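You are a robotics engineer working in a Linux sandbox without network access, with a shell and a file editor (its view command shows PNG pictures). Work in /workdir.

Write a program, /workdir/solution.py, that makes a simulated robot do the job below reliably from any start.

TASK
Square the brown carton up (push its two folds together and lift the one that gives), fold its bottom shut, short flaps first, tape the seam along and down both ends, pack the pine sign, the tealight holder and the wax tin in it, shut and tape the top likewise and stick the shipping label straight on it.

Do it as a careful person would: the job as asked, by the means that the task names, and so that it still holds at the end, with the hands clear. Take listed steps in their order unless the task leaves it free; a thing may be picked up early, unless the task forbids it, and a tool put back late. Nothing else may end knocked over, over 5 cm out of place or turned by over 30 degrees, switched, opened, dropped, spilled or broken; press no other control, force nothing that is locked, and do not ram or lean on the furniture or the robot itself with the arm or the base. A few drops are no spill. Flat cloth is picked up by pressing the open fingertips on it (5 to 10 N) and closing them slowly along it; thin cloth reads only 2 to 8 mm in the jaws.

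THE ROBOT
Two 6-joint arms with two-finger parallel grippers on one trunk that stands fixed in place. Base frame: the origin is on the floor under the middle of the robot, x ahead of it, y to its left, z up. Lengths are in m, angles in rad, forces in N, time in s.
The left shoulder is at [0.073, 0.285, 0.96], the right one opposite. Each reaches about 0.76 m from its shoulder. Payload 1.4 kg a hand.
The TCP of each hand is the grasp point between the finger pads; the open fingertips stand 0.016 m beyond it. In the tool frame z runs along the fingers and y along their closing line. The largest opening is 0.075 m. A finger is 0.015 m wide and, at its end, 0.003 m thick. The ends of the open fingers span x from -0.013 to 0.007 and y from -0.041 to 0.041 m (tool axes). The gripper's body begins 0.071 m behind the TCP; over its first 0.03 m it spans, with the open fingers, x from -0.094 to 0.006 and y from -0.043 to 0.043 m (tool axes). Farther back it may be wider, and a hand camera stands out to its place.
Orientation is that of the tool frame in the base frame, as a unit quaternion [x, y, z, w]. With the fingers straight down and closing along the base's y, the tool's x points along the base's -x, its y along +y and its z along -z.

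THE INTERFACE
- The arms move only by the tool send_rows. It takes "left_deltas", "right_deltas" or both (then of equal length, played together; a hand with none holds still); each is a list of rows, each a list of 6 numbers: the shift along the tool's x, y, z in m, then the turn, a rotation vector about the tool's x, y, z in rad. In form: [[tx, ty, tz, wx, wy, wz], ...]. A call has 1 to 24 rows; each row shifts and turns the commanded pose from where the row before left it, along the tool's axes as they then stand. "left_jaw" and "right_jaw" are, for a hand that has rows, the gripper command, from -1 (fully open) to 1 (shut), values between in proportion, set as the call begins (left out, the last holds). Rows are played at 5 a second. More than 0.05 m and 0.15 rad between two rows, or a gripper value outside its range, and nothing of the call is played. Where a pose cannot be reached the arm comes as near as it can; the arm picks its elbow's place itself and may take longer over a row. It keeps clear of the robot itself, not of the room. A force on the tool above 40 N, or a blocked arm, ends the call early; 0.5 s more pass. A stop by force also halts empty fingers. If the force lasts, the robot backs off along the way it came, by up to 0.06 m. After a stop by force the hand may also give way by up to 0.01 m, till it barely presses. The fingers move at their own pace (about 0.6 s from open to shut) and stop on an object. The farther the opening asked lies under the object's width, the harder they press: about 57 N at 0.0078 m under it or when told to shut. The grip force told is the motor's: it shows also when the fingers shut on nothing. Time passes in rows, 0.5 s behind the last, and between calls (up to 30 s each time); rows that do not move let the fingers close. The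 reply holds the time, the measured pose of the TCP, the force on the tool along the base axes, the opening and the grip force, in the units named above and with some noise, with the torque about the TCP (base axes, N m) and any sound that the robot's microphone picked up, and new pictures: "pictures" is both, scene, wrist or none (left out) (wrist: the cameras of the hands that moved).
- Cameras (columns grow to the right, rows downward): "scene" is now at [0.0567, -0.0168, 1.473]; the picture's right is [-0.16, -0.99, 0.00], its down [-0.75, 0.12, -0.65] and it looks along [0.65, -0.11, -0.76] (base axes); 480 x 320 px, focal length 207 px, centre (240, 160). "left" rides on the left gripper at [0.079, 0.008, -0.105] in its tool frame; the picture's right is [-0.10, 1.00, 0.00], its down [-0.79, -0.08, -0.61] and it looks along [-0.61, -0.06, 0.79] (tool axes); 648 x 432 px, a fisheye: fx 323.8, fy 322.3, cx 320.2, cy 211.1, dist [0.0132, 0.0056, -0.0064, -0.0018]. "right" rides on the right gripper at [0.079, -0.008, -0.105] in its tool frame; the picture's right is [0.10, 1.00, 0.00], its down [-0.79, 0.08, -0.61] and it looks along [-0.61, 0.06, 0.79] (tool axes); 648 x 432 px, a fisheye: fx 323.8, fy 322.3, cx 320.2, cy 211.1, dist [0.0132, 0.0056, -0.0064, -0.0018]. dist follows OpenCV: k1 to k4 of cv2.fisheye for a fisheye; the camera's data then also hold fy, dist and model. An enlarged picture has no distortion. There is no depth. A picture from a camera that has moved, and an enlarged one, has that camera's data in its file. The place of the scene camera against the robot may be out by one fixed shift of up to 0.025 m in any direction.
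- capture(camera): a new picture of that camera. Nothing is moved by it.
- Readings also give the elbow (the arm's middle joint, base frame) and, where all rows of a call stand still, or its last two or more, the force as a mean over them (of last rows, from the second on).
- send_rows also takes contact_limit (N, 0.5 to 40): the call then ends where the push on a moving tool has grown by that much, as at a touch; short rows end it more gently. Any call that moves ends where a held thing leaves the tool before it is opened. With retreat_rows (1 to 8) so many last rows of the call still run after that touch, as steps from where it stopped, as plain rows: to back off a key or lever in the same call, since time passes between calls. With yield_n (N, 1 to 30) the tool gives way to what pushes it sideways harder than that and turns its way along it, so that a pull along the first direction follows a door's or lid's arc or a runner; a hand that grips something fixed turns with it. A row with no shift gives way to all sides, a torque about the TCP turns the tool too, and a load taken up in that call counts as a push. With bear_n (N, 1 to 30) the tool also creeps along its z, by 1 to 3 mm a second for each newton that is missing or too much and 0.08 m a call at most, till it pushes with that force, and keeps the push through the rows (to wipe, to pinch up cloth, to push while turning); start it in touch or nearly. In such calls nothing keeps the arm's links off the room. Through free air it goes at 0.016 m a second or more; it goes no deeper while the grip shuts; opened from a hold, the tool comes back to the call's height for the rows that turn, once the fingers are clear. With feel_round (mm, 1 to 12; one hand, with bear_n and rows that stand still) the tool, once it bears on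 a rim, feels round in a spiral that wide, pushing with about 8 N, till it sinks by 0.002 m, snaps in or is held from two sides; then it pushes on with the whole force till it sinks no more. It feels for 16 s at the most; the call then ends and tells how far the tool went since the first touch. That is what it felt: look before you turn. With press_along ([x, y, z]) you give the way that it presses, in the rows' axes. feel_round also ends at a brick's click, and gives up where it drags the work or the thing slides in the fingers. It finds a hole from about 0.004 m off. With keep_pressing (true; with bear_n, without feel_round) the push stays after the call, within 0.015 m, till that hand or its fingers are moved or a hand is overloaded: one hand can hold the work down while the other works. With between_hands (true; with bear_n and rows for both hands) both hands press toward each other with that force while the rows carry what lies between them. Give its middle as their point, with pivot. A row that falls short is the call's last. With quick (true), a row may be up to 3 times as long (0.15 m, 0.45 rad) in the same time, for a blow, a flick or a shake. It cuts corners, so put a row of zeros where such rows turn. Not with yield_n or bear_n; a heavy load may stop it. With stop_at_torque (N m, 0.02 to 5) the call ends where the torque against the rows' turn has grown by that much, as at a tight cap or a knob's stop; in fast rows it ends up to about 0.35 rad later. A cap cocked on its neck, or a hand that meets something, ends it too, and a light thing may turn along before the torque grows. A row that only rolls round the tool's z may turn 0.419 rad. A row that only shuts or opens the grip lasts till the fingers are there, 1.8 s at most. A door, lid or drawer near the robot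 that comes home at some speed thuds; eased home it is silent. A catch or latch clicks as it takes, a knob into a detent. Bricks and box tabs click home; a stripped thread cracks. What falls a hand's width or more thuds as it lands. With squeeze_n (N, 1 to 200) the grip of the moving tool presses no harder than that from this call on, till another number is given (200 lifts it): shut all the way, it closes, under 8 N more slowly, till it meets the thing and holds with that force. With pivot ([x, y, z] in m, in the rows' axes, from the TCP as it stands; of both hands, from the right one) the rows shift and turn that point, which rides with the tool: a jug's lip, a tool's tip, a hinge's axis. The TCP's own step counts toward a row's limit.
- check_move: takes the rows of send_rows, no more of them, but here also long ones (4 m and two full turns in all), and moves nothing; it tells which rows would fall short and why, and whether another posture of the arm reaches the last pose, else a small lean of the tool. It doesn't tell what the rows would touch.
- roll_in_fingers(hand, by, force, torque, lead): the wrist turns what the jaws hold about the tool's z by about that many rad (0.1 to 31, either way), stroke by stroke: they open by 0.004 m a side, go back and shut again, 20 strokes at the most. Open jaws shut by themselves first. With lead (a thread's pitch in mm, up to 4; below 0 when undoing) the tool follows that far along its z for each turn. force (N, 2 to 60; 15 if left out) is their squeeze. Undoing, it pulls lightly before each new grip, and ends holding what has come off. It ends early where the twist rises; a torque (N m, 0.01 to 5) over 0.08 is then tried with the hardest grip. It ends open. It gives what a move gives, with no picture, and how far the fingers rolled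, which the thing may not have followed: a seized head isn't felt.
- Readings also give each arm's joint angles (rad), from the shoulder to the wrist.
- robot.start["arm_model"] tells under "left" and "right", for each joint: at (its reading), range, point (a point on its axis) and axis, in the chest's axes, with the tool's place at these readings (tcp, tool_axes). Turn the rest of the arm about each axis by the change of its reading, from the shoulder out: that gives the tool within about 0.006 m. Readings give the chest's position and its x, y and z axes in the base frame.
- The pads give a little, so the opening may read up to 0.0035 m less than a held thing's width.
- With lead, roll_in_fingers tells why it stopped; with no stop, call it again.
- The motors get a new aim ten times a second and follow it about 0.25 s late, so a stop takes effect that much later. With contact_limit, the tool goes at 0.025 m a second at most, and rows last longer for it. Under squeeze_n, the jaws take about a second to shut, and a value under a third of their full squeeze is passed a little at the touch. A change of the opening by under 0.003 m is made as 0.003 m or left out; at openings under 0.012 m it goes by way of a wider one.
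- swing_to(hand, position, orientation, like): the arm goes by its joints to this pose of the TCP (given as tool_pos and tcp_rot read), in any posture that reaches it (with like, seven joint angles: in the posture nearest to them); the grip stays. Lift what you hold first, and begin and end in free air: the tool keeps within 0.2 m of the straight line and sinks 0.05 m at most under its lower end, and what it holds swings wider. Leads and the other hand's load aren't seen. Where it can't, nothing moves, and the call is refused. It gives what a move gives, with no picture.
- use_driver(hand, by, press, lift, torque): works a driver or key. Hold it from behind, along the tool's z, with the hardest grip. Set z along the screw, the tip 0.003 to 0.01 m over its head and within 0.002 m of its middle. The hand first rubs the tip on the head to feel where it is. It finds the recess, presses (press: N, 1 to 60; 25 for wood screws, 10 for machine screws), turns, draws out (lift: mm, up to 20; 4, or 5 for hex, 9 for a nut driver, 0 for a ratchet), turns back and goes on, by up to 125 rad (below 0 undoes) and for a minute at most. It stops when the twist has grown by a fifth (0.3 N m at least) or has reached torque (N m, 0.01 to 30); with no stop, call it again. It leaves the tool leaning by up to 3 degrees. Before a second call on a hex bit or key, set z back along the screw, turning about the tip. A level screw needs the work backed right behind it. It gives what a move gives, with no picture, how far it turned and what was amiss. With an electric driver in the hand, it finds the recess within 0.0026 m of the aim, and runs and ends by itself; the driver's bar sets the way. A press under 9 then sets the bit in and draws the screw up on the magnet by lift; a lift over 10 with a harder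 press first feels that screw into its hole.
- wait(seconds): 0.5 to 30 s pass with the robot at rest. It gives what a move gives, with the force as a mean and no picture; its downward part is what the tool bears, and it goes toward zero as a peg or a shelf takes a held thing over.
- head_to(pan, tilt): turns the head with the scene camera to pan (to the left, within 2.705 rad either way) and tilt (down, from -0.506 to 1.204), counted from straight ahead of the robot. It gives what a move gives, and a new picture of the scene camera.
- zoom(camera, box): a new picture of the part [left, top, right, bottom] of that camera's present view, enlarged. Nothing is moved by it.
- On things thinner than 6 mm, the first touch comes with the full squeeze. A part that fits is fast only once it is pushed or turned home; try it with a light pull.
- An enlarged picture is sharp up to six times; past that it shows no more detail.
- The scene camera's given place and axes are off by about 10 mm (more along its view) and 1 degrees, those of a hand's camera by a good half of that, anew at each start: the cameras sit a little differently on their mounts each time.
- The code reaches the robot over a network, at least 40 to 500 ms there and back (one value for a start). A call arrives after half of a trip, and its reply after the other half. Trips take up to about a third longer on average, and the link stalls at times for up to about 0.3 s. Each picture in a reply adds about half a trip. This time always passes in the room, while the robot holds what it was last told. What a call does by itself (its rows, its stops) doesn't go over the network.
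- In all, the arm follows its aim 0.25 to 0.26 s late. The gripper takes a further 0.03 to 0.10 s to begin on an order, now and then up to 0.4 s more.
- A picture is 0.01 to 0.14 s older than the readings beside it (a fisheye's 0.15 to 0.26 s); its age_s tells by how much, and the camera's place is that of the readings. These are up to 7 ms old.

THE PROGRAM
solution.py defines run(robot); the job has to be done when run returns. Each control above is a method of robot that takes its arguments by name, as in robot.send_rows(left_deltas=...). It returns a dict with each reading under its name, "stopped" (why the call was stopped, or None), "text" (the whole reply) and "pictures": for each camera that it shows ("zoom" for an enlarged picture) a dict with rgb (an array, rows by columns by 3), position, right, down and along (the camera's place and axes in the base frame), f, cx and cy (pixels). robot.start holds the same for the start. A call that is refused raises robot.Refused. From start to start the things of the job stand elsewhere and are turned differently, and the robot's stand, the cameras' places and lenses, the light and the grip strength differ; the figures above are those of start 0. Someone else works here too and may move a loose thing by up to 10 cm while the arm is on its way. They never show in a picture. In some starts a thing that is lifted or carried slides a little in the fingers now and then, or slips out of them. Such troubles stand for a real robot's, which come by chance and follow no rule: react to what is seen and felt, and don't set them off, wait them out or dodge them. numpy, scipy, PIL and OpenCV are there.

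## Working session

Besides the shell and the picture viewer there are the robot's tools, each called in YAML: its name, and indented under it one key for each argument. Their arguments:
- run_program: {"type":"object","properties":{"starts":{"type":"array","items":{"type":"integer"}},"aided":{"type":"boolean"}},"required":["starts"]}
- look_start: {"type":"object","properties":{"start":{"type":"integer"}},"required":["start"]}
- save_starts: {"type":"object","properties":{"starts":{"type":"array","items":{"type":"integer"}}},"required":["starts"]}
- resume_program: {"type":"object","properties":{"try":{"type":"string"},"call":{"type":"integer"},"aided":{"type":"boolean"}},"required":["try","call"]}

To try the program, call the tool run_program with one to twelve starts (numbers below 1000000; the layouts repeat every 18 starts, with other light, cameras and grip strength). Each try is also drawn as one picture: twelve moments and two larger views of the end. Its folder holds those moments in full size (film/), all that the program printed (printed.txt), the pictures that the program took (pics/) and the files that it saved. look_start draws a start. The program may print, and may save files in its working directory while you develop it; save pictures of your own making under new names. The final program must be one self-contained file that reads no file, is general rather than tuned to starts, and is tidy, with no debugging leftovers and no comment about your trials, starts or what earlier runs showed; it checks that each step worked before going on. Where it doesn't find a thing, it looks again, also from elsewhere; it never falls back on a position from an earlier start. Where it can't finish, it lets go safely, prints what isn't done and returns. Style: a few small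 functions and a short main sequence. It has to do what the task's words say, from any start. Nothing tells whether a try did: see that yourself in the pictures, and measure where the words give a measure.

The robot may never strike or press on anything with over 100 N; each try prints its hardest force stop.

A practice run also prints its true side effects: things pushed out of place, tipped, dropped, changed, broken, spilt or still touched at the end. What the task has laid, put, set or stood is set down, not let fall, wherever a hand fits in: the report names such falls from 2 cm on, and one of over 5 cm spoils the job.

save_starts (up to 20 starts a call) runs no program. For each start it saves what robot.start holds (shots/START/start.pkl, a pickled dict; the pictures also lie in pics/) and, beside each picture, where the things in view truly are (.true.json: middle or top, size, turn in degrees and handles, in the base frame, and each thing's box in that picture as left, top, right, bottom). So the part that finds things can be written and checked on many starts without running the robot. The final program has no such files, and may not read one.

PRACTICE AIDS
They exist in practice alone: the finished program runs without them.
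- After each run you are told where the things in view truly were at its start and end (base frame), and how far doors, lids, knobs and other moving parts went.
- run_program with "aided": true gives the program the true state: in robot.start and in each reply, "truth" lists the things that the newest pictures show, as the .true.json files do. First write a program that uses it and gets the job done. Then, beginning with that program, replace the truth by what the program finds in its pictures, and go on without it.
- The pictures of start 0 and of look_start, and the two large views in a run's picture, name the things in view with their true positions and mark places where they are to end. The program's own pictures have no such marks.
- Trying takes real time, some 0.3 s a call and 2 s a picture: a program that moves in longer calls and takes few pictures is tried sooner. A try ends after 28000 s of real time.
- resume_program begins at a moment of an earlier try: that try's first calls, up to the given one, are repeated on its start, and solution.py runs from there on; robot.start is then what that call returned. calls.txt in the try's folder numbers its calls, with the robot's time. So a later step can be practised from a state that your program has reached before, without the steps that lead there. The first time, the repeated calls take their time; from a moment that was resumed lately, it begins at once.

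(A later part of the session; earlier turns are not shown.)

```bash
cd /workdir; cat src/c_things.py src/d_eyes.py src/d_find.py
```

```text
# ---------------------------------------------------------------- the things

LYING, BOTTOM_UP, LYING_TAPED, UPRIGHT = range(4)
NEAR, FAR, LEFT_END, RIGHT_END = range(4)
HALF_LENGTH, HALF_WIDTH, LONG_HINGE, SHORT_HINGE, FLAP = 0.105, 0.075, 0.051, 0.047, 0.075
CARD, FLAT = 0.0035, 2
OPEN, SHUT = (0, 0, 0, 0), (90, 90, 90, 90)


class Carton(namedtuple('Carton', 'foot yaw turns skew flaps taped', defaults=(90, OPEN, False))):
    """foot: the middle of the side it rests on. turns: how often it has been tipped away from the robot; a fraction if it leans.
    skew: the angle between its walls. flaps: how far the four flaps that point up are folded in; taped: whether for good."""

    @property
    def axes(self):
        return yawed(self.yaw)

    @property
    def across(self):
        return self.axes[:, 0]

    @property
    def along(self):
        return self.axes[:, 1]

    @property
    def tilt(self):
        return 90 * (self.turns - BOTTOM_UP)

    @property
    def middle(self):
        if self.turns == LYING:
            return self.foot + HALF_WIDTH * (sin(self.skew) * UP - cos(self.skew) * self.along) + CARD * UP
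        if self.turns == UPRIGHT:
            return self.foot + 0.054 * UP
        return self.foot + ((LONG_HINGE + FLAP) * cos(self.tilt) + (HALF_WIDTH + CARD) * sin(self.tilt)) * UP

    @property
    def top(self):
        return self.middle + 0.053 * UP

    def fold(self, skew):
        """Where the fold that gives is, with the lying carton opened to skew."""
        return self.foot - (HALF_LENGTH + 0.15 * cos(skew)) * self.along + (0.15 * sin(skew) + CARD) * UP

    def faces(self):
        """Walls and flaps, each as a corner and two sides."""
        axis, along, side = (self.axes @ turn(LEFT, 90 * self.turns)).T
        slant = sin(self.skew) * side - cos(self.skew) * along
        end = sin(self.skew) * along + cos(self.skew) * side
        sign = -1 if self.turns == UPRIGHT else 1
        walls = [(-sign * HALF_WIDTH * slant, 2 * HALF_LENGTH * along, -sign * side, LONG_HINGE),
                 (sign * HALF_WIDTH * slant, 2 * HALF_LENGTH * along, sign * side, LONG_HINGE),
                 (HALF_LENGTH * along, 2 * HALF_WIDTH * slant, end, SHORT_HINGE),
                 (-HALF_LENGTH * along, 2 * HALF_WIDTH * slant, -end, SHORT_HINGE)]
        bottom = self.flaps if self.turns == BOTTOM_UP else OPEN if self.turns == LYING else SHUT
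        top = self.flaps if self.turns == UPRIGHT else OPEN
        faces = []
        for (middle, run, out, hinge), *angles in zip(walls, bottom, top):
            corner = self.middle + middle + 0.003 * out - run / 2
            faces.append((corner - hinge * axis, run, 2 * hinge * axis))
            faces += [(corner + k * hinge * axis + 0.015 * run, 0.97 * run, FLAP * (k * cos(a) * axis - sin(a) * out))
                      for k, a in zip((-1, 1), angles)]
        return np.array(faces)

    def corners(self):
        faces = self.faces()
        return np.vstack([faces[:, 0] + a * faces[:, 1] + b * faces[:, 2] for a in (0, 0.5, 1) for b in (0, 1)])

    def block(self):
        corners = self.corners() @ self.axes
        return Block(self.axes @ (corners.max(0) + corners.min(0)) / 2, self.axes, np.ptp(corners, axis=0) / 2)


ROLLER = 0.012
ROLL = np.array([-0.109, 0.059, 0])
GUN_BALLS = [(x, 0.0335, 0, 0.016) for x in np.linspace(-0.165, -0.282, 5)] + [(-0.025, 0.018, 0, 0.026), (-0.06, 0.03, 0, 0.028)]
GUN_BALLS = np.array(GUN_BALLS + [(*(ROLL + 0.028 * yawed(a)[0]), 0.03) for a in range(0, 360, 60)])


class Gun(namedtuple('Gun', 'roller axes')):
    """The tape gun. Its x runs from the handle to the roller, its y toward the roll's side."""

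    @property
    def hub(self):
        return self.roller + self.axes @ (ROLL + 0.026 * UP)

    def block(self):
        return Block(self.roller + self.axes @ [-0.1415, 0.0505, 0], self.axes, np.array([0.154, 0.063, 0.029]))


class Hold(namedtuple('Hold', 'at axes')):
    """The gun's roller and axes in the tool's axes."""

    def pose(self, gun, force=ZERO):
        return Pose(gun.roller, gun.axes @ self.axes.T, force, self.at)

    def gun(self, tcp, axes):
        return Gun(tcp + axes @ self.at, axes @ self.axes)

    def load(self):
        held = np.column_stack([self.at + GUN_BALLS[:, :3] @ self.axes.T, GUN_BALLS[:, 3]])
        return held, 4.5, self.at + self.axes @ [-0.125, 0.045, 0]


def handle_hold(side, slant, behind, above):
    """A hold on the handle, with the hand's camera toward the roller (side -1) or away from it (side 1).
    A hand that slants over the roll has to hold farther behind and higher, to keep off it."""
    z, y = np.array([cos(slant), 0, -sin(slant)]), side * LEFT
    axes = np.array([np.cross(y, z), y, z])
    return Hold(-axes @ ([-behind, 0.0335, above] + 0.002 * z), axes)


GOODS = {'pine sign': (0.14, 0.05, 0.019), 'tealight holder': (0.052, 0.052, 0.04), 'wax tin': (0.056, 0.056, 0.028)}
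LABEL = (0.114, 0.076, 0.0002)

# ---------------------------------------------------------------- seeing

NO_FACES, NOTHING = np.zeros((0, 3, 3)), np.zeros((0, 2, 3))


def above(values, level, width):
    return 0.5 + 0.5 * np.tanh((values - level) / width)


def sides(faces):
    """The four sides of each face (corner, side, side), as lines (start, run)."""
    o, u, v = np.moveaxis(faces, 1, 0)
    return np.stack([np.concatenate([o, o + v, o, o + u]), np.concatenate([u, u, v, v])], 1)


def solid(faces, lines=NOTHING):
    """A shape: its faces, and the lines at which edges are to be seen."""
    return faces, np.concatenate([sides(faces), lines])


def box_faces(block):
    """The top and the four upright faces of a block."""
    a, b, c = (2 * block.axes * block.half).T
    o = block.middle - (a + b + c) / 2
    return np.array([(o + c, a, b), (o, a, c), (o + b, a, c), (o, b, c), (o + a, b, c)])


def ring(middle, axes, radius, count=20):
    """A circle about the axes' z, as lines."""
    angles = np.linspace(0, 360, count + 1)
    points = middle + 1.008 * radius * (np.outer(cos(angles), axes[:, 0]) + np.outer(sin(angles), axes[:, 1]))
    return np.stack([points[:-1], np.diff(points, axis=0)], 1)


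class Sketch:
    """Points on the edges and spots on the faces of a shape, as far as an eye sees them."""

    def __init__(self, shape, eye, pitch=0.008):
        (faces, lines), self.pitch = shape, pitch
        counts = np.maximum(1, norm(lines[:, 1]) // pitch).astype(int)
        self.line = np.repeat(np.arange(len(lines)), counts)
        self.part = np.concatenate([(np.arange(n) + 0.5) / n for n in counts])[:, None]
        points = self.edges(shape)[0]
        keep = np.flatnonzero(self.in_sight(points, faces, eye))
        keep = keep[np.unique(np.round(unit(points[keep] - eye) / pitch), axis=0, return_index=True)[1]]
        self.line, self.part = self.line[keep], self.part[keep]
        self.points, self.ways = self.edges(shape)
        grid = np.array(list(itertools.product((np.arange(7) + 0.5) / 7, repeat=2)))
        spots = (faces[:, :1] + grid @ faces[:, 1:]).reshape(-1, 3)
        areas = np.abs((np.repeat(np.cross(faces[:, 1], faces[:, 2]), 49, 0) * unit(eye - spots)).sum(1)) / 49
        keep = self.in_sight(spots, faces, eye)
        self.spots, self.areas = spots[keep], areas[keep]

    def edges(self, shape):
        lines = shape[1][self.line]
        return lines[:, 0] + self.part * lines[:, 1], unit(lines[:, 1])

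    @staticmethod
    def in_sight(points, faces, eye):
        normals, rays = np.cross(faces[:, 1], faces[:, 2]), eye - points
        t = ((faces[:, 0] * normals).sum(1) - points @ normals.T) / (rays @ normals.T + 1e-15)
        hits = points[:, None] + t[..., None] * rays[:, None] - faces[:, 0]
        uv = np.einsum('pfi,fij->pfj', hits, np.linalg.pinv(faces[:, 1:]))
        return ~((t > 0.002) & (uv > 0).all(2) & (uv < 1).all(2)).any(1)


class View:
    """A picture of the head camera: where its pixels look, which colours and which edges they show."""

    def __init__(self, picture, mount=np.zeros(6), whole=None, hidden=()):
        self.picture, self.focal = picture, picture['f']
        self.centre = np.array([picture['cx'], picture['cy']]) - 0.5
        self.remount(mount)
        logs = np.log(cv2.GaussianBlur(picture['rgb'].astype(np.float32), (0, 0), 1.0) + 4)
        self.tone = np.array([logs.mean(2), logs[..., 0] - logs[..., 1], logs[..., 1] - logs[..., 2]])
        self.wood = self.wood_tone() if whole is None else whole.wood + self.tone_against(whole)
        self.open, self.ground = np.ones(logs.shape[:2], np.float32), 1
        if whole:
            self.open[max(0, int(self.project(PLATE_EDGE + 0.008 * AHEAD)[1])):] = 0
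        for ball in hidden:
            radius = self.focal * (ball[3] + 0.004) / max(0.1, (ball[:3] - self.eye) @ self.axes[:, 2])
            cv2.circle(self.open, tuple(np.clip(self.project(ball[:3]), -9999, 9999).astype(int).tolist()), int(radius), 0, -1)
        down_slope, right_slope = np.gradient(self.tone * np.float32([1, 2, 1.5])[:, None, None], axis=(1, 2))
        xx, xy, yy = (right_slope ** 2).sum(0), (right_slope * down_slope).sum(0), (down_slope ** 2).sum(0)
        self.slopes = np.sqrt([np.abs(xx * float(sin(a) ** 2) - xy * float(sin(2 * a)) + yy * float(cos(a) ** 2)) for a in range(0, 180, 15)])
        edges = self.slopes / (self.slopes + 0.03)
        edges -= np.roll(edges, 6, 0)
        self.edges = {blur: np.array([(cv2.GaussianBlur(cv2.dilate(e, np.ones((blur, blur))), (0, 0), 0.4 * blur + 0.4) - 0.06) * self.open
                                      for e in edges]) for blur in (1, 5)}

    def remount(self, mount):
        """mount: how the camera really sits against what it tells, as a shift and a turn."""
        self.eye = self.picture['position'] + mount[:3]
        self.axes = Rot.from_rotvec(mount[3:]).as_matrix() @ np.column_stack([self.picture[k] for k in ('right', 'down', 'along')])

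    def wood_tone(self):
        table = np.array(list(itertools.product(np.arange(0.36, 0.66, 0.01), np.arange(-0.75, 0.55, 0.01), [TABLE])))
        tones = self.tones(table)
        return np.median(tones[(tones[:, 1] > 0.12) & (tones[:, 2] > 0.22)], 0)

    def tones(self, points):
        return np.column_stack([self.sample(tone, self.project(points)) for tone in self.tone])

    def tone_against(self, whole):
        """By how much this picture is lighter and tinted, where it shows the same as the first one."""
        points = self.at_height(np.array(list(itertools.product(range(8, 480, 16), range(8, 320, 16)))), TABLE)
        changes = self.tones(points) - whole.tones(points)
        changes = changes[(np.abs(changes[:, 1:]).max(1) < 0.08) & (np.abs(whole.tones(points)[:, 0] - whole.wood[0]) < 0.6)]
        return np.median(changes, 0) if len(changes) > 20 else ZERO

    def colour(self, name):
        """How surely (0 to 1) each pixel has that colour; colours are told against the table's wood."""
        light, red, yellow = self.tone - self.wood[:, None, None]
        grey = above(-red, 0.1, 0.03) * above(-yellow, 0.14, 0.03) * above(red, -0.36, 0.03)
        return {'card': lambda: above(cv2.GaussianBlur(yellow - 1.5 * red, (0, 0), 1.5), 0, 0.03) * above(yellow, -0.1, 0.03) * above(red, -0.15, 0.03),
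                'wood': lambda: above(-np.abs(yellow - 2.1 * red), -0.2, 0.04) * above(yellow, -0.12, 0.03) * above(light, -0.7, 0.1),
                'grey': lambda: grey,
                'black': lambda: grey * above(-light, -0.1, 0.1),
                'white': lambda: grey * above(light, 0.45, 0.1),
                'maroon': lambda: above(red, 0.1, 0.03) * above(-yellow, 0.15, 0.02) * above(-red, -0.4, 0.03),
                'red': lambda: np.maximum(above(red - 0.5 * yellow, 0.45, 0.04) * above(-yellow, 0.1, 0.04), above(red - yellow, 0.6, 0.06)),
                'walnut': lambda: above(red, 0.12, 0.03) * above(yellow, -0.14, 0.02),
                'green': lambda: above(-red, 0.38, 0.03)}[name]().astype(np.float32) * self.ground

    def outline(self, points):
        """A mask of the pixels that the points' hull covers."""
        return cv2.fillConvexPoly(np.zeros_like(self.open), cv2.convexHull(self.project(points).astype(np.int32)), 1)

    def project(self, points):
        d = (points - self.eye) @ self.axes
        return self.centre + self.focal * d[..., :2] / np.maximum(d[..., 2:], 0.05)

    def at_height(self, pixels, z):
        rays = ((pixels - self.centre) / self.focal) @ self.axes[:, :2].T + self.axes[:, 2]
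        return self.eye + rays * (z - self.eye[2]) / np.minimum(rays[..., 2:], -0.01)

    @staticmethod
    def sample(image, pixels, layer=None):
        u, v = np.moveaxis(pixels, -1, 0).astype(np.float32)
        if layer is not None:
            height = image.shape[1]
            image, v = image.reshape(-1, image.shape[2]), np.where((v >= 0) & (v <= height - 1), v + height * layer, -9).astype(np.float32)
        shape = (-1, u.shape[-1])
        return cv2.remap(image, u.reshape(shape), v.reshape(shape), cv2.INTER_LINEAR).reshape(u.shape) if u.size else u

    def directed(self, points, ways):
        pixels = self.project(points)
        way = self.project(points + 0.002 * ways) - pixels
        return pixels, way, np.round(np.arctan2(way[..., 1], way[..., 0]) * 12 / np.pi).astype(int) % 12

    def match(self, sketch, paint, blur, pivot=ZERO, moves=np.zeros((1, 3))):
        """How well a sketch fits the edges and the paint, for each of the moves (x, y, yaw about pivot)."""
        turns = Rot.from_euler('z', -moves[:, 2:], degrees=True).as_matrix()
        shifts = (pivot + moves * [1, 1, 0])[:, None]
        pixels, _, layer = self.directed((sketch.points - pivot) @ turns + shifts, sketch.ways @ turns)
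        spots = self.sample(paint, self.project((sketch.spots - pivot) @ turns + shifts))
        return sketch.pitch * self.sample(self.edges[blur], pixels, layer).sum(1) + 25 * spots @ sketch.areas

    def paint(self, name):
        return (self.colour(name) - 0.5) * self.open

    def search(self, shape, x, paint, reach, swing, step=0.008, swing_step=5):
        """The best of the shape's placings x = (x, y, yaw, ...) on a grid, and its score."""
        shifts, yaws = np.arange(-(reach // step), reach // step + 1) * step, np.arange(-(swing // swing_step), swing // swing_step + 1) * swing_step
        moves = np.array(list(itertools.product(shifts, shifts, yaws)))
        scores = self.match(Sketch(shape(x), self.eye, 0.012), paint, 5, on_table(x), moves)
        return np.concatenate([x[:3] + moves[scores.argmax()], x[3:]]), scores.max()

    def sightings(self, shape, reach, pitch=0.006):
        """Look across the shape's edges for the picture's; gives a function for how far a shape's edges miss those."""
        sketch = Sketch(shape, self.eye, pitch)
        pixels, way, layer = self.directed(sketch.points, sketch.ways)
        across, offsets = unit(way + 1e-9) @ [[0, 1], [-1, 0]], np.arange(-reach, reach + 0.1, 0.25)
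        found = self.sample(self.edges[1], pixels[:, None] + offsets[:, None] * across[:, None], layer[:, None])
        nearest = (found * np.exp(-0.7 * (offsets / reach) ** 2)).argmax(1)
        seen = pixels + offsets[nearest, None] * across
        weight = np.clip(found[np.arange(len(found)), nearest], 0, 0.4) * (norm(way) * norm(sketch.points - self.eye) > 0.0005 * self.focal)
        return lambda shape: 2 * weight * ((self.project(sketch.edges(shape)[0]) - seen) * across).sum(1)

    def refine(self, shape, x, spread, reaches=(6, 3, 2)):
        """Fit the numbers x of a shape to the picture's edges; spread tells how far each may be off."""
        guess, spread = np.array(x, float), np.array(spread, float)
        x = np.zeros(len(guess))
        for reach in reaches:
            miss = self.sightings(shape(guess + x * spread), reach)
            x = adjust(lambda x: miss(shape(guess + x * spread)), x)
        return guess + x * spread

    def quality(self, shape, colour):
        """How much of a shape is in view, how clear its edges are there, and how much of it has its colour."""
        sketch = Sketch(shape, self.eye)
        pixels, _, layer = self.directed(sketch.points, sketch.ways)
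        shown, spots = self.sample(self.open, pixels), self.project(sketch.spots)
        areas = sketch.areas * self.sample(self.open, spots)
        return (shown.mean(), self.sample(self.edges[1], pixels, layer).sum() / (shown.sum() + 1),
                self.sample(self.colour(colour), spots) @ areas / (areas.sum() + 1e-9))

    def merit(self, shape, colour):
        shown, edges, coloured = self.quality(shape, colour)
        return min(shown, 0.4) * edges * (0.2 + coloured)

    def peak(self, colour, z, size, near, within):
        """Where, at height z, a patch of that size shows most of a colour."""
        xs, ys = (near[k] + np.arange(-within[k], within[k], 0.004) for k in (0, 1))
        grid = np.stack(np.broadcast_arrays(xs[:, None], ys, z), -1)
        amount = self.sample(self.colour(colour) * self.open, self.project(grid))
        return grid.reshape(-1, 3)[cv2.GaussianBlur(amount, (0, 0), size / 0.012, borderType=cv2.BORDER_CONSTANT).argmax()]


def burnt(picture):
    """Whether coloured things are overexposed in a picture."""
    return ((picture['rgb'][..., 0] > 250) & (picture['rgb'][..., 2] < 200)).mean() > 0.004


def unburnt(picture, wide):
    """An overexposed enlargement dimmed to the wide picture's brightness, and with what is burnt out in it taken from there."""
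    k = wide['f'] / picture['f']
    to_wide = np.column_stack([k * np.eye(2), [wide[c] - 0.5 - k * (picture[c] - 0.5) for c in ('cx', 'cy')]])
    same = cv2.warpAffine(np.float32(wide['rgb']), to_wide, (480, 320), flags=cv2.INTER_LINEAR | cv2.WARP_INVERSE_MAP)
    sound = (picture['rgb'].max(2) < 245) & (same.min(2) > 25)
    dimmed = picture['rgb'] / np.median(picture['rgb'][sound] / same[sound], 0)
    return dict(picture, rgb=np.where(picture['rgb'] < 250, dimmed, np.maximum(dimmed, same)).clip(0, 255).astype(np.uint8))


def adjust(misses, x):
    """Robust Gauss-Newton steps; x is scaled so that it is expected to be about 0 +- 1."""
    for _ in range(2):
        now = misses(x)
        slope = np.column_stack([(misses(x + 0.01 * e) - now) / 0.01 for e in np.eye(len(x))])
        step = np.zeros(len(x))
        for _ in range(6):
            weighted = slope.T / (1 + ((now + slope @ step) / 0.6) ** 2)
            step = np.linalg.solve(weighted @ slope + np.eye(len(x)), -weighted @ now - x)
        x = x + step
    return x


# ---------------------------------------------------------------- finding the things

BLACK_BOARD, RED_BOARD = (0.33, 0.28, 0.015), (0.2, 0.26, 0.015)
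LABEL_HEIGHT = BOARD + 0.075
PLATE_EDGE = np.array([0.156, -0.25, 0.893])
COLOUR_AND_SWING = {'pine sign': ('wood', 90), 'tealight holder': ('walnut', 45), 'wax tin': ('green', 0)}
# For each flap: the angles that it may have, and how much a degree off the expected one counts against a fit.
FLAP_ANGLES = 2 * [(range(-6, 97, 3), 0.0006)] + 2 * [(range(-45, 112, 3), 0.0012)]
MOUNT_SPREAD = 0.01


def standing(x, size, foot):
    return Block(np.array([x[0], x[1], foot + size[2] / 2]), yawed(x[2]), np.array(size) / 2)


def slab(size, foot):
    """The shape, by (x, y, yaw), of a block that stands at height foot."""
    return lambda x: solid(box_faces(standing(x, size, foot)))


def feeder(board, overhang=0.0):
    """The label feeder on the black board; the label overhangs it toward the robot."""
    return Block(board.middle + board.axes @ [0.096 - overhang / 2, 0.072, 0.045], board.axes, np.array([0.055 + overhang / 2, 0.06, 0.0375]))


def board_and_feeder(x):
    board = standing(x, BLACK_BOARD, TABLE)
    return solid(np.vstack([box_faces(board), box_faces(feeder(board))]))


def square(middle, axes, side):
    return np.array([(middle - axes @ [side / 2, side / 2, 0], side * axes[:, 0], side * axes[:, 1])])


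def good_shape(name, foot):
    def shape(x):
        block = standing(x, GOODS[name], foot)
        top = block.middle + block.half[2] * UP
        if name == 'wax tin':
            rim, height = ring(top, block.axes, 0.028, 16), 2 * block.half[2] * UP
            wall = np.concatenate([ring(top, block.axes, 0.027, 16), np.tile(-height, (16, 1, 1))], 1)
            return np.vstack([wall, square(top, block.axes, 0.039)]), np.vstack([rim, rim - [height, ZERO]])
        return solid(box_faces(block), ring(top, block.axes, 0.0204) if name == 'tealight holder' else NOTHING)
    return shape


def gun_shape(gun):
    def top(point, z):
        return gun.roller + gun.axes @ (point + z * UP)

    handle = box_faces(Block(top(np.array([-0.231, 0.033, 0]), 0), gun.axes, np.array([0.064, 0.01, 0.018])))
    rings = [ring(top(point, z), gun.axes, radius)
             for point, z, radius in ((ROLL, 0.026, 0.053), (ROLL, 0.026, 0.0375), (ROLL, 0.029, 0.0145), (ZERO, 0.0275, ROLLER))]
    return np.vstack([handle, square(top(ROLL, 0.026), gun.axes, 0.04)]), np.vstack([sides(handle), *rings])


def lying_gun(x):
    """The gun on its board, by (x, y, yaw) of its roll."""
    return Gun(np.array([x[0], x[1], BOARD + 0.029]) - yawed(x[2]) @ ROLL, yawed(x[2]))


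def hanging_label(x):
    """The label's shape by (x, y, yaw, z) of its held end, and by how it is rolled, is pitched and droops."""
    axes = yawed(x[2]) @ turn(AHEAD, x[4])
    runs, width = [LABEL[0] / 3 * axes @ turn(LEFT, x[5] + k * x[6])[:, 0] for k in (0, 0.7, 1)], LABEL[1] * axes[:, 1]
    corners = np.cumsum([x[[0, 1, 3]] - width / 2, *runs[:2]], 0)
    faces = np.array([(corner, run, width) for corner, run in zip(corners, runs)])
    return faces, sides(faces)[[*range(7), 11]]


def leaflet(x):
    axes = yawed(x[2]) @ turn(LEFT, 30.5)
    return Block(on_table(x) + axes @ [0.1, 0, 0.154], axes, np.array([0.1, 0.211, 0.151]))


def leaflet_shape(x):
    return NO_FACES, sides(box_faces(leaflet(x))[3:4])


def plate_shape(x):
    return NO_FACES, np.array([(PLATE_EDGE, 0.35 * LEFT)])


def carton_of(box, x):
    return box._replace(foot=on_table(x), yaw=x[2], skew=x[3], flaps=tuple(x[4:]))


def carton_shape(box):
    """The carton's shape by (x, y, yaw, skew, four flaps)."""
    return lambda x: solid(carton_of(box, x).faces())


def carton_numbers(box):
    return np.array([*box.foot[:2], box.yaw, box.skew, *box.flaps])


def fit(view, shape, colour, guess, reach, swing):
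    """(x, y, yaw) of a thing of a known shape and colour."""
    paint = view.paint(colour)
    x = view.search(shape, np.array(guess, float), paint, reach, swing, max(0.004, reach / 8))[0]
    x = view.search(shape, x, paint, max(0.006, reach / 8), min(swing, 4), 0.003, 2)[0]
    return view.refine(shape, x, [0.01, 0.01, 3])


def fit_carton(view, box, reach=0.024, swing=10, stiff=False):
    """The carton near a guess; a stiff one keeps its skew and its flaps."""
    shape, paint = carton_shape(box), view.paint('card')

    def varied(x, index, values):
        return [np.concatenate([x[:index], [value], x[index + 1:]]) for value in values]

    def sharpness(x):
        return view.match(Sketch(shape(x), view.eye), paint * (box.turns == LYING), 1)[0]

    shears, folds = (box.turns in ways and not (stiff or box.taped) for ways in ((LYING, BOTTOM_UP), (BOTTOM_UP, UPRIGHT)))
    x = view.search(shape, carton_numbers(box), paint, reach, swing, 0.008 if reach < 0.05 else 0.012)[0]
    if box.turns % 1:
        tilted = [box._replace(turns=BOTTOM_UP + tilt / 90) for tilt in range(25, 76, 4)]
        (x, _), box = max(((view.search(carton_shape(b), x, paint, 0.024, 0, 0.006), b) for b in tilted), key=lambda found: found[0][1])
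        shape = carton_shape(box)
    elif shears:
        skews = (FLAT, 13, 22, 32, 43, 54, 65, 75, 83, 90, 98, 108) if box.turns == LYING else (25, 35, 45, 55, 65, 75, 82, 90, 98, 110)
        tries = varied(x, 3, [skew for skew in skews if abs(skew - box.skew) < 25])
        x = max((view.search(shape, t, paint, 0.016, 0 if box.turns == LYING else 5) for t in tries), key=lambda found: found[1])[0]
    x = view.search(shape, x, paint, 0.008, 4, 0.004, 2)[0]
    spread = [0.01, 0.01, 3, *np.where([shears and x[3] > FLAT] + [folds] * 4, 4, 1e-3)]
    x = view.refine(shape, x, spread)
    if shears and box.turns == LYING and x[3] > 50:
        skews = np.add.outer([x[3], 180 - x[3]], np.arange(-9, 10, 1.5)).flat
        x = max((t + np.pad(0.15 * (cos(t[3]) - cos(x[3])) * yawed(x[2])[:2, 1], (0, 6)) for t in varied(x, 3, skews)), key=sharpness)
    elif folds:
        for index, (guess, (angles, cost)) in enumerate(zip(box.flaps, FLAP_ANGLES[:2 if min(box.flaps[:2]) > 40 else 4]), 4):
            x = max(varied(x, index, angles), key=lambda t: sharpness(t) - cost * min(abs(t[index] - guess), 35))
    return carton_of(box, view.refine(shape, x, spread, (2, 2)))


def fit_held_gun(view, gun, grip):
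    """The gun near a guess, which is off mainly by a swing between the finger pads; its red hub leads the way."""
    def turned(x):
        spin = Rot.from_rotvec(gun.axes @ x[3:]).as_matrix()
        return Gun(grip + x[:3] + spin @ (gun.roller - grip), spin @ gun.axes)

    def fitted(swing):
        start = np.array([0, 0, 0, 0, swing, 0])
        x = start + spread * least_squares(lambda x: [*(view.project(turned(start + spread * x).hub) - hub), *x], np.zeros(6)).x
        return turned(view.refine(lambda x: gun_shape(turned(x)), x, spread, (6, 4, 3, 2)))

    spread = np.array([0.005, 0.005, 0.005, 0.02, 0.08, 0.02])
    hub = view.project(view.peak('red', gun.hub[2], 0.05, gun.hub, (0.05, 0.05)))
    return max(map(fitted, (0, -0.12, 0.12)), key=lambda gun: view.merit(gun_shape(gun), 'red'))


def plate_offset(view):
    """How far ahead of its place the edge of the robot's own plate seems to lie."""
    offsets = np.arange(-0.05, 0.05, 0.001)
    grid = PLATE_EDGE + offsets[:, None, None] * AHEAD + np.linspace(0, 0.35, 30)[:, None] * LEFT
    return offsets[np.cumsum(view.sample(view.colour('grey'), view.project(grid)).mean(1) - 0.6).argmax()]


def calibrate(sights, mount):
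    """The camera's mount that fits best to things of known size and height; a sight is (view, shape, (x, y, yaw))."""
    numbers = np.concatenate([mount / MOUNT_SPREAD, np.zeros(3 * len(sights))])

    def shapes(numbers):
        for (view, shape, x), change in zip(sights, numbers[6:].reshape(-1, 3)):
            view.remount(numbers[:6] * MOUNT_SPREAD)
            yield view, shape(x + change * [0.05, 0.05, 5])

    for reach in (6, 5, 4, 3, 2, 2):
        misses = [view.sightings(shape, reach, 0.008) for view, shape in shapes(numbers)]
        numbers = adjust(lambda numbers: np.concatenate([miss(shape) for miss, (_, shape) in zip(misses, shapes(numbers))]), numbers)
    return numbers[:6] * MOUNT_SPREAD
```

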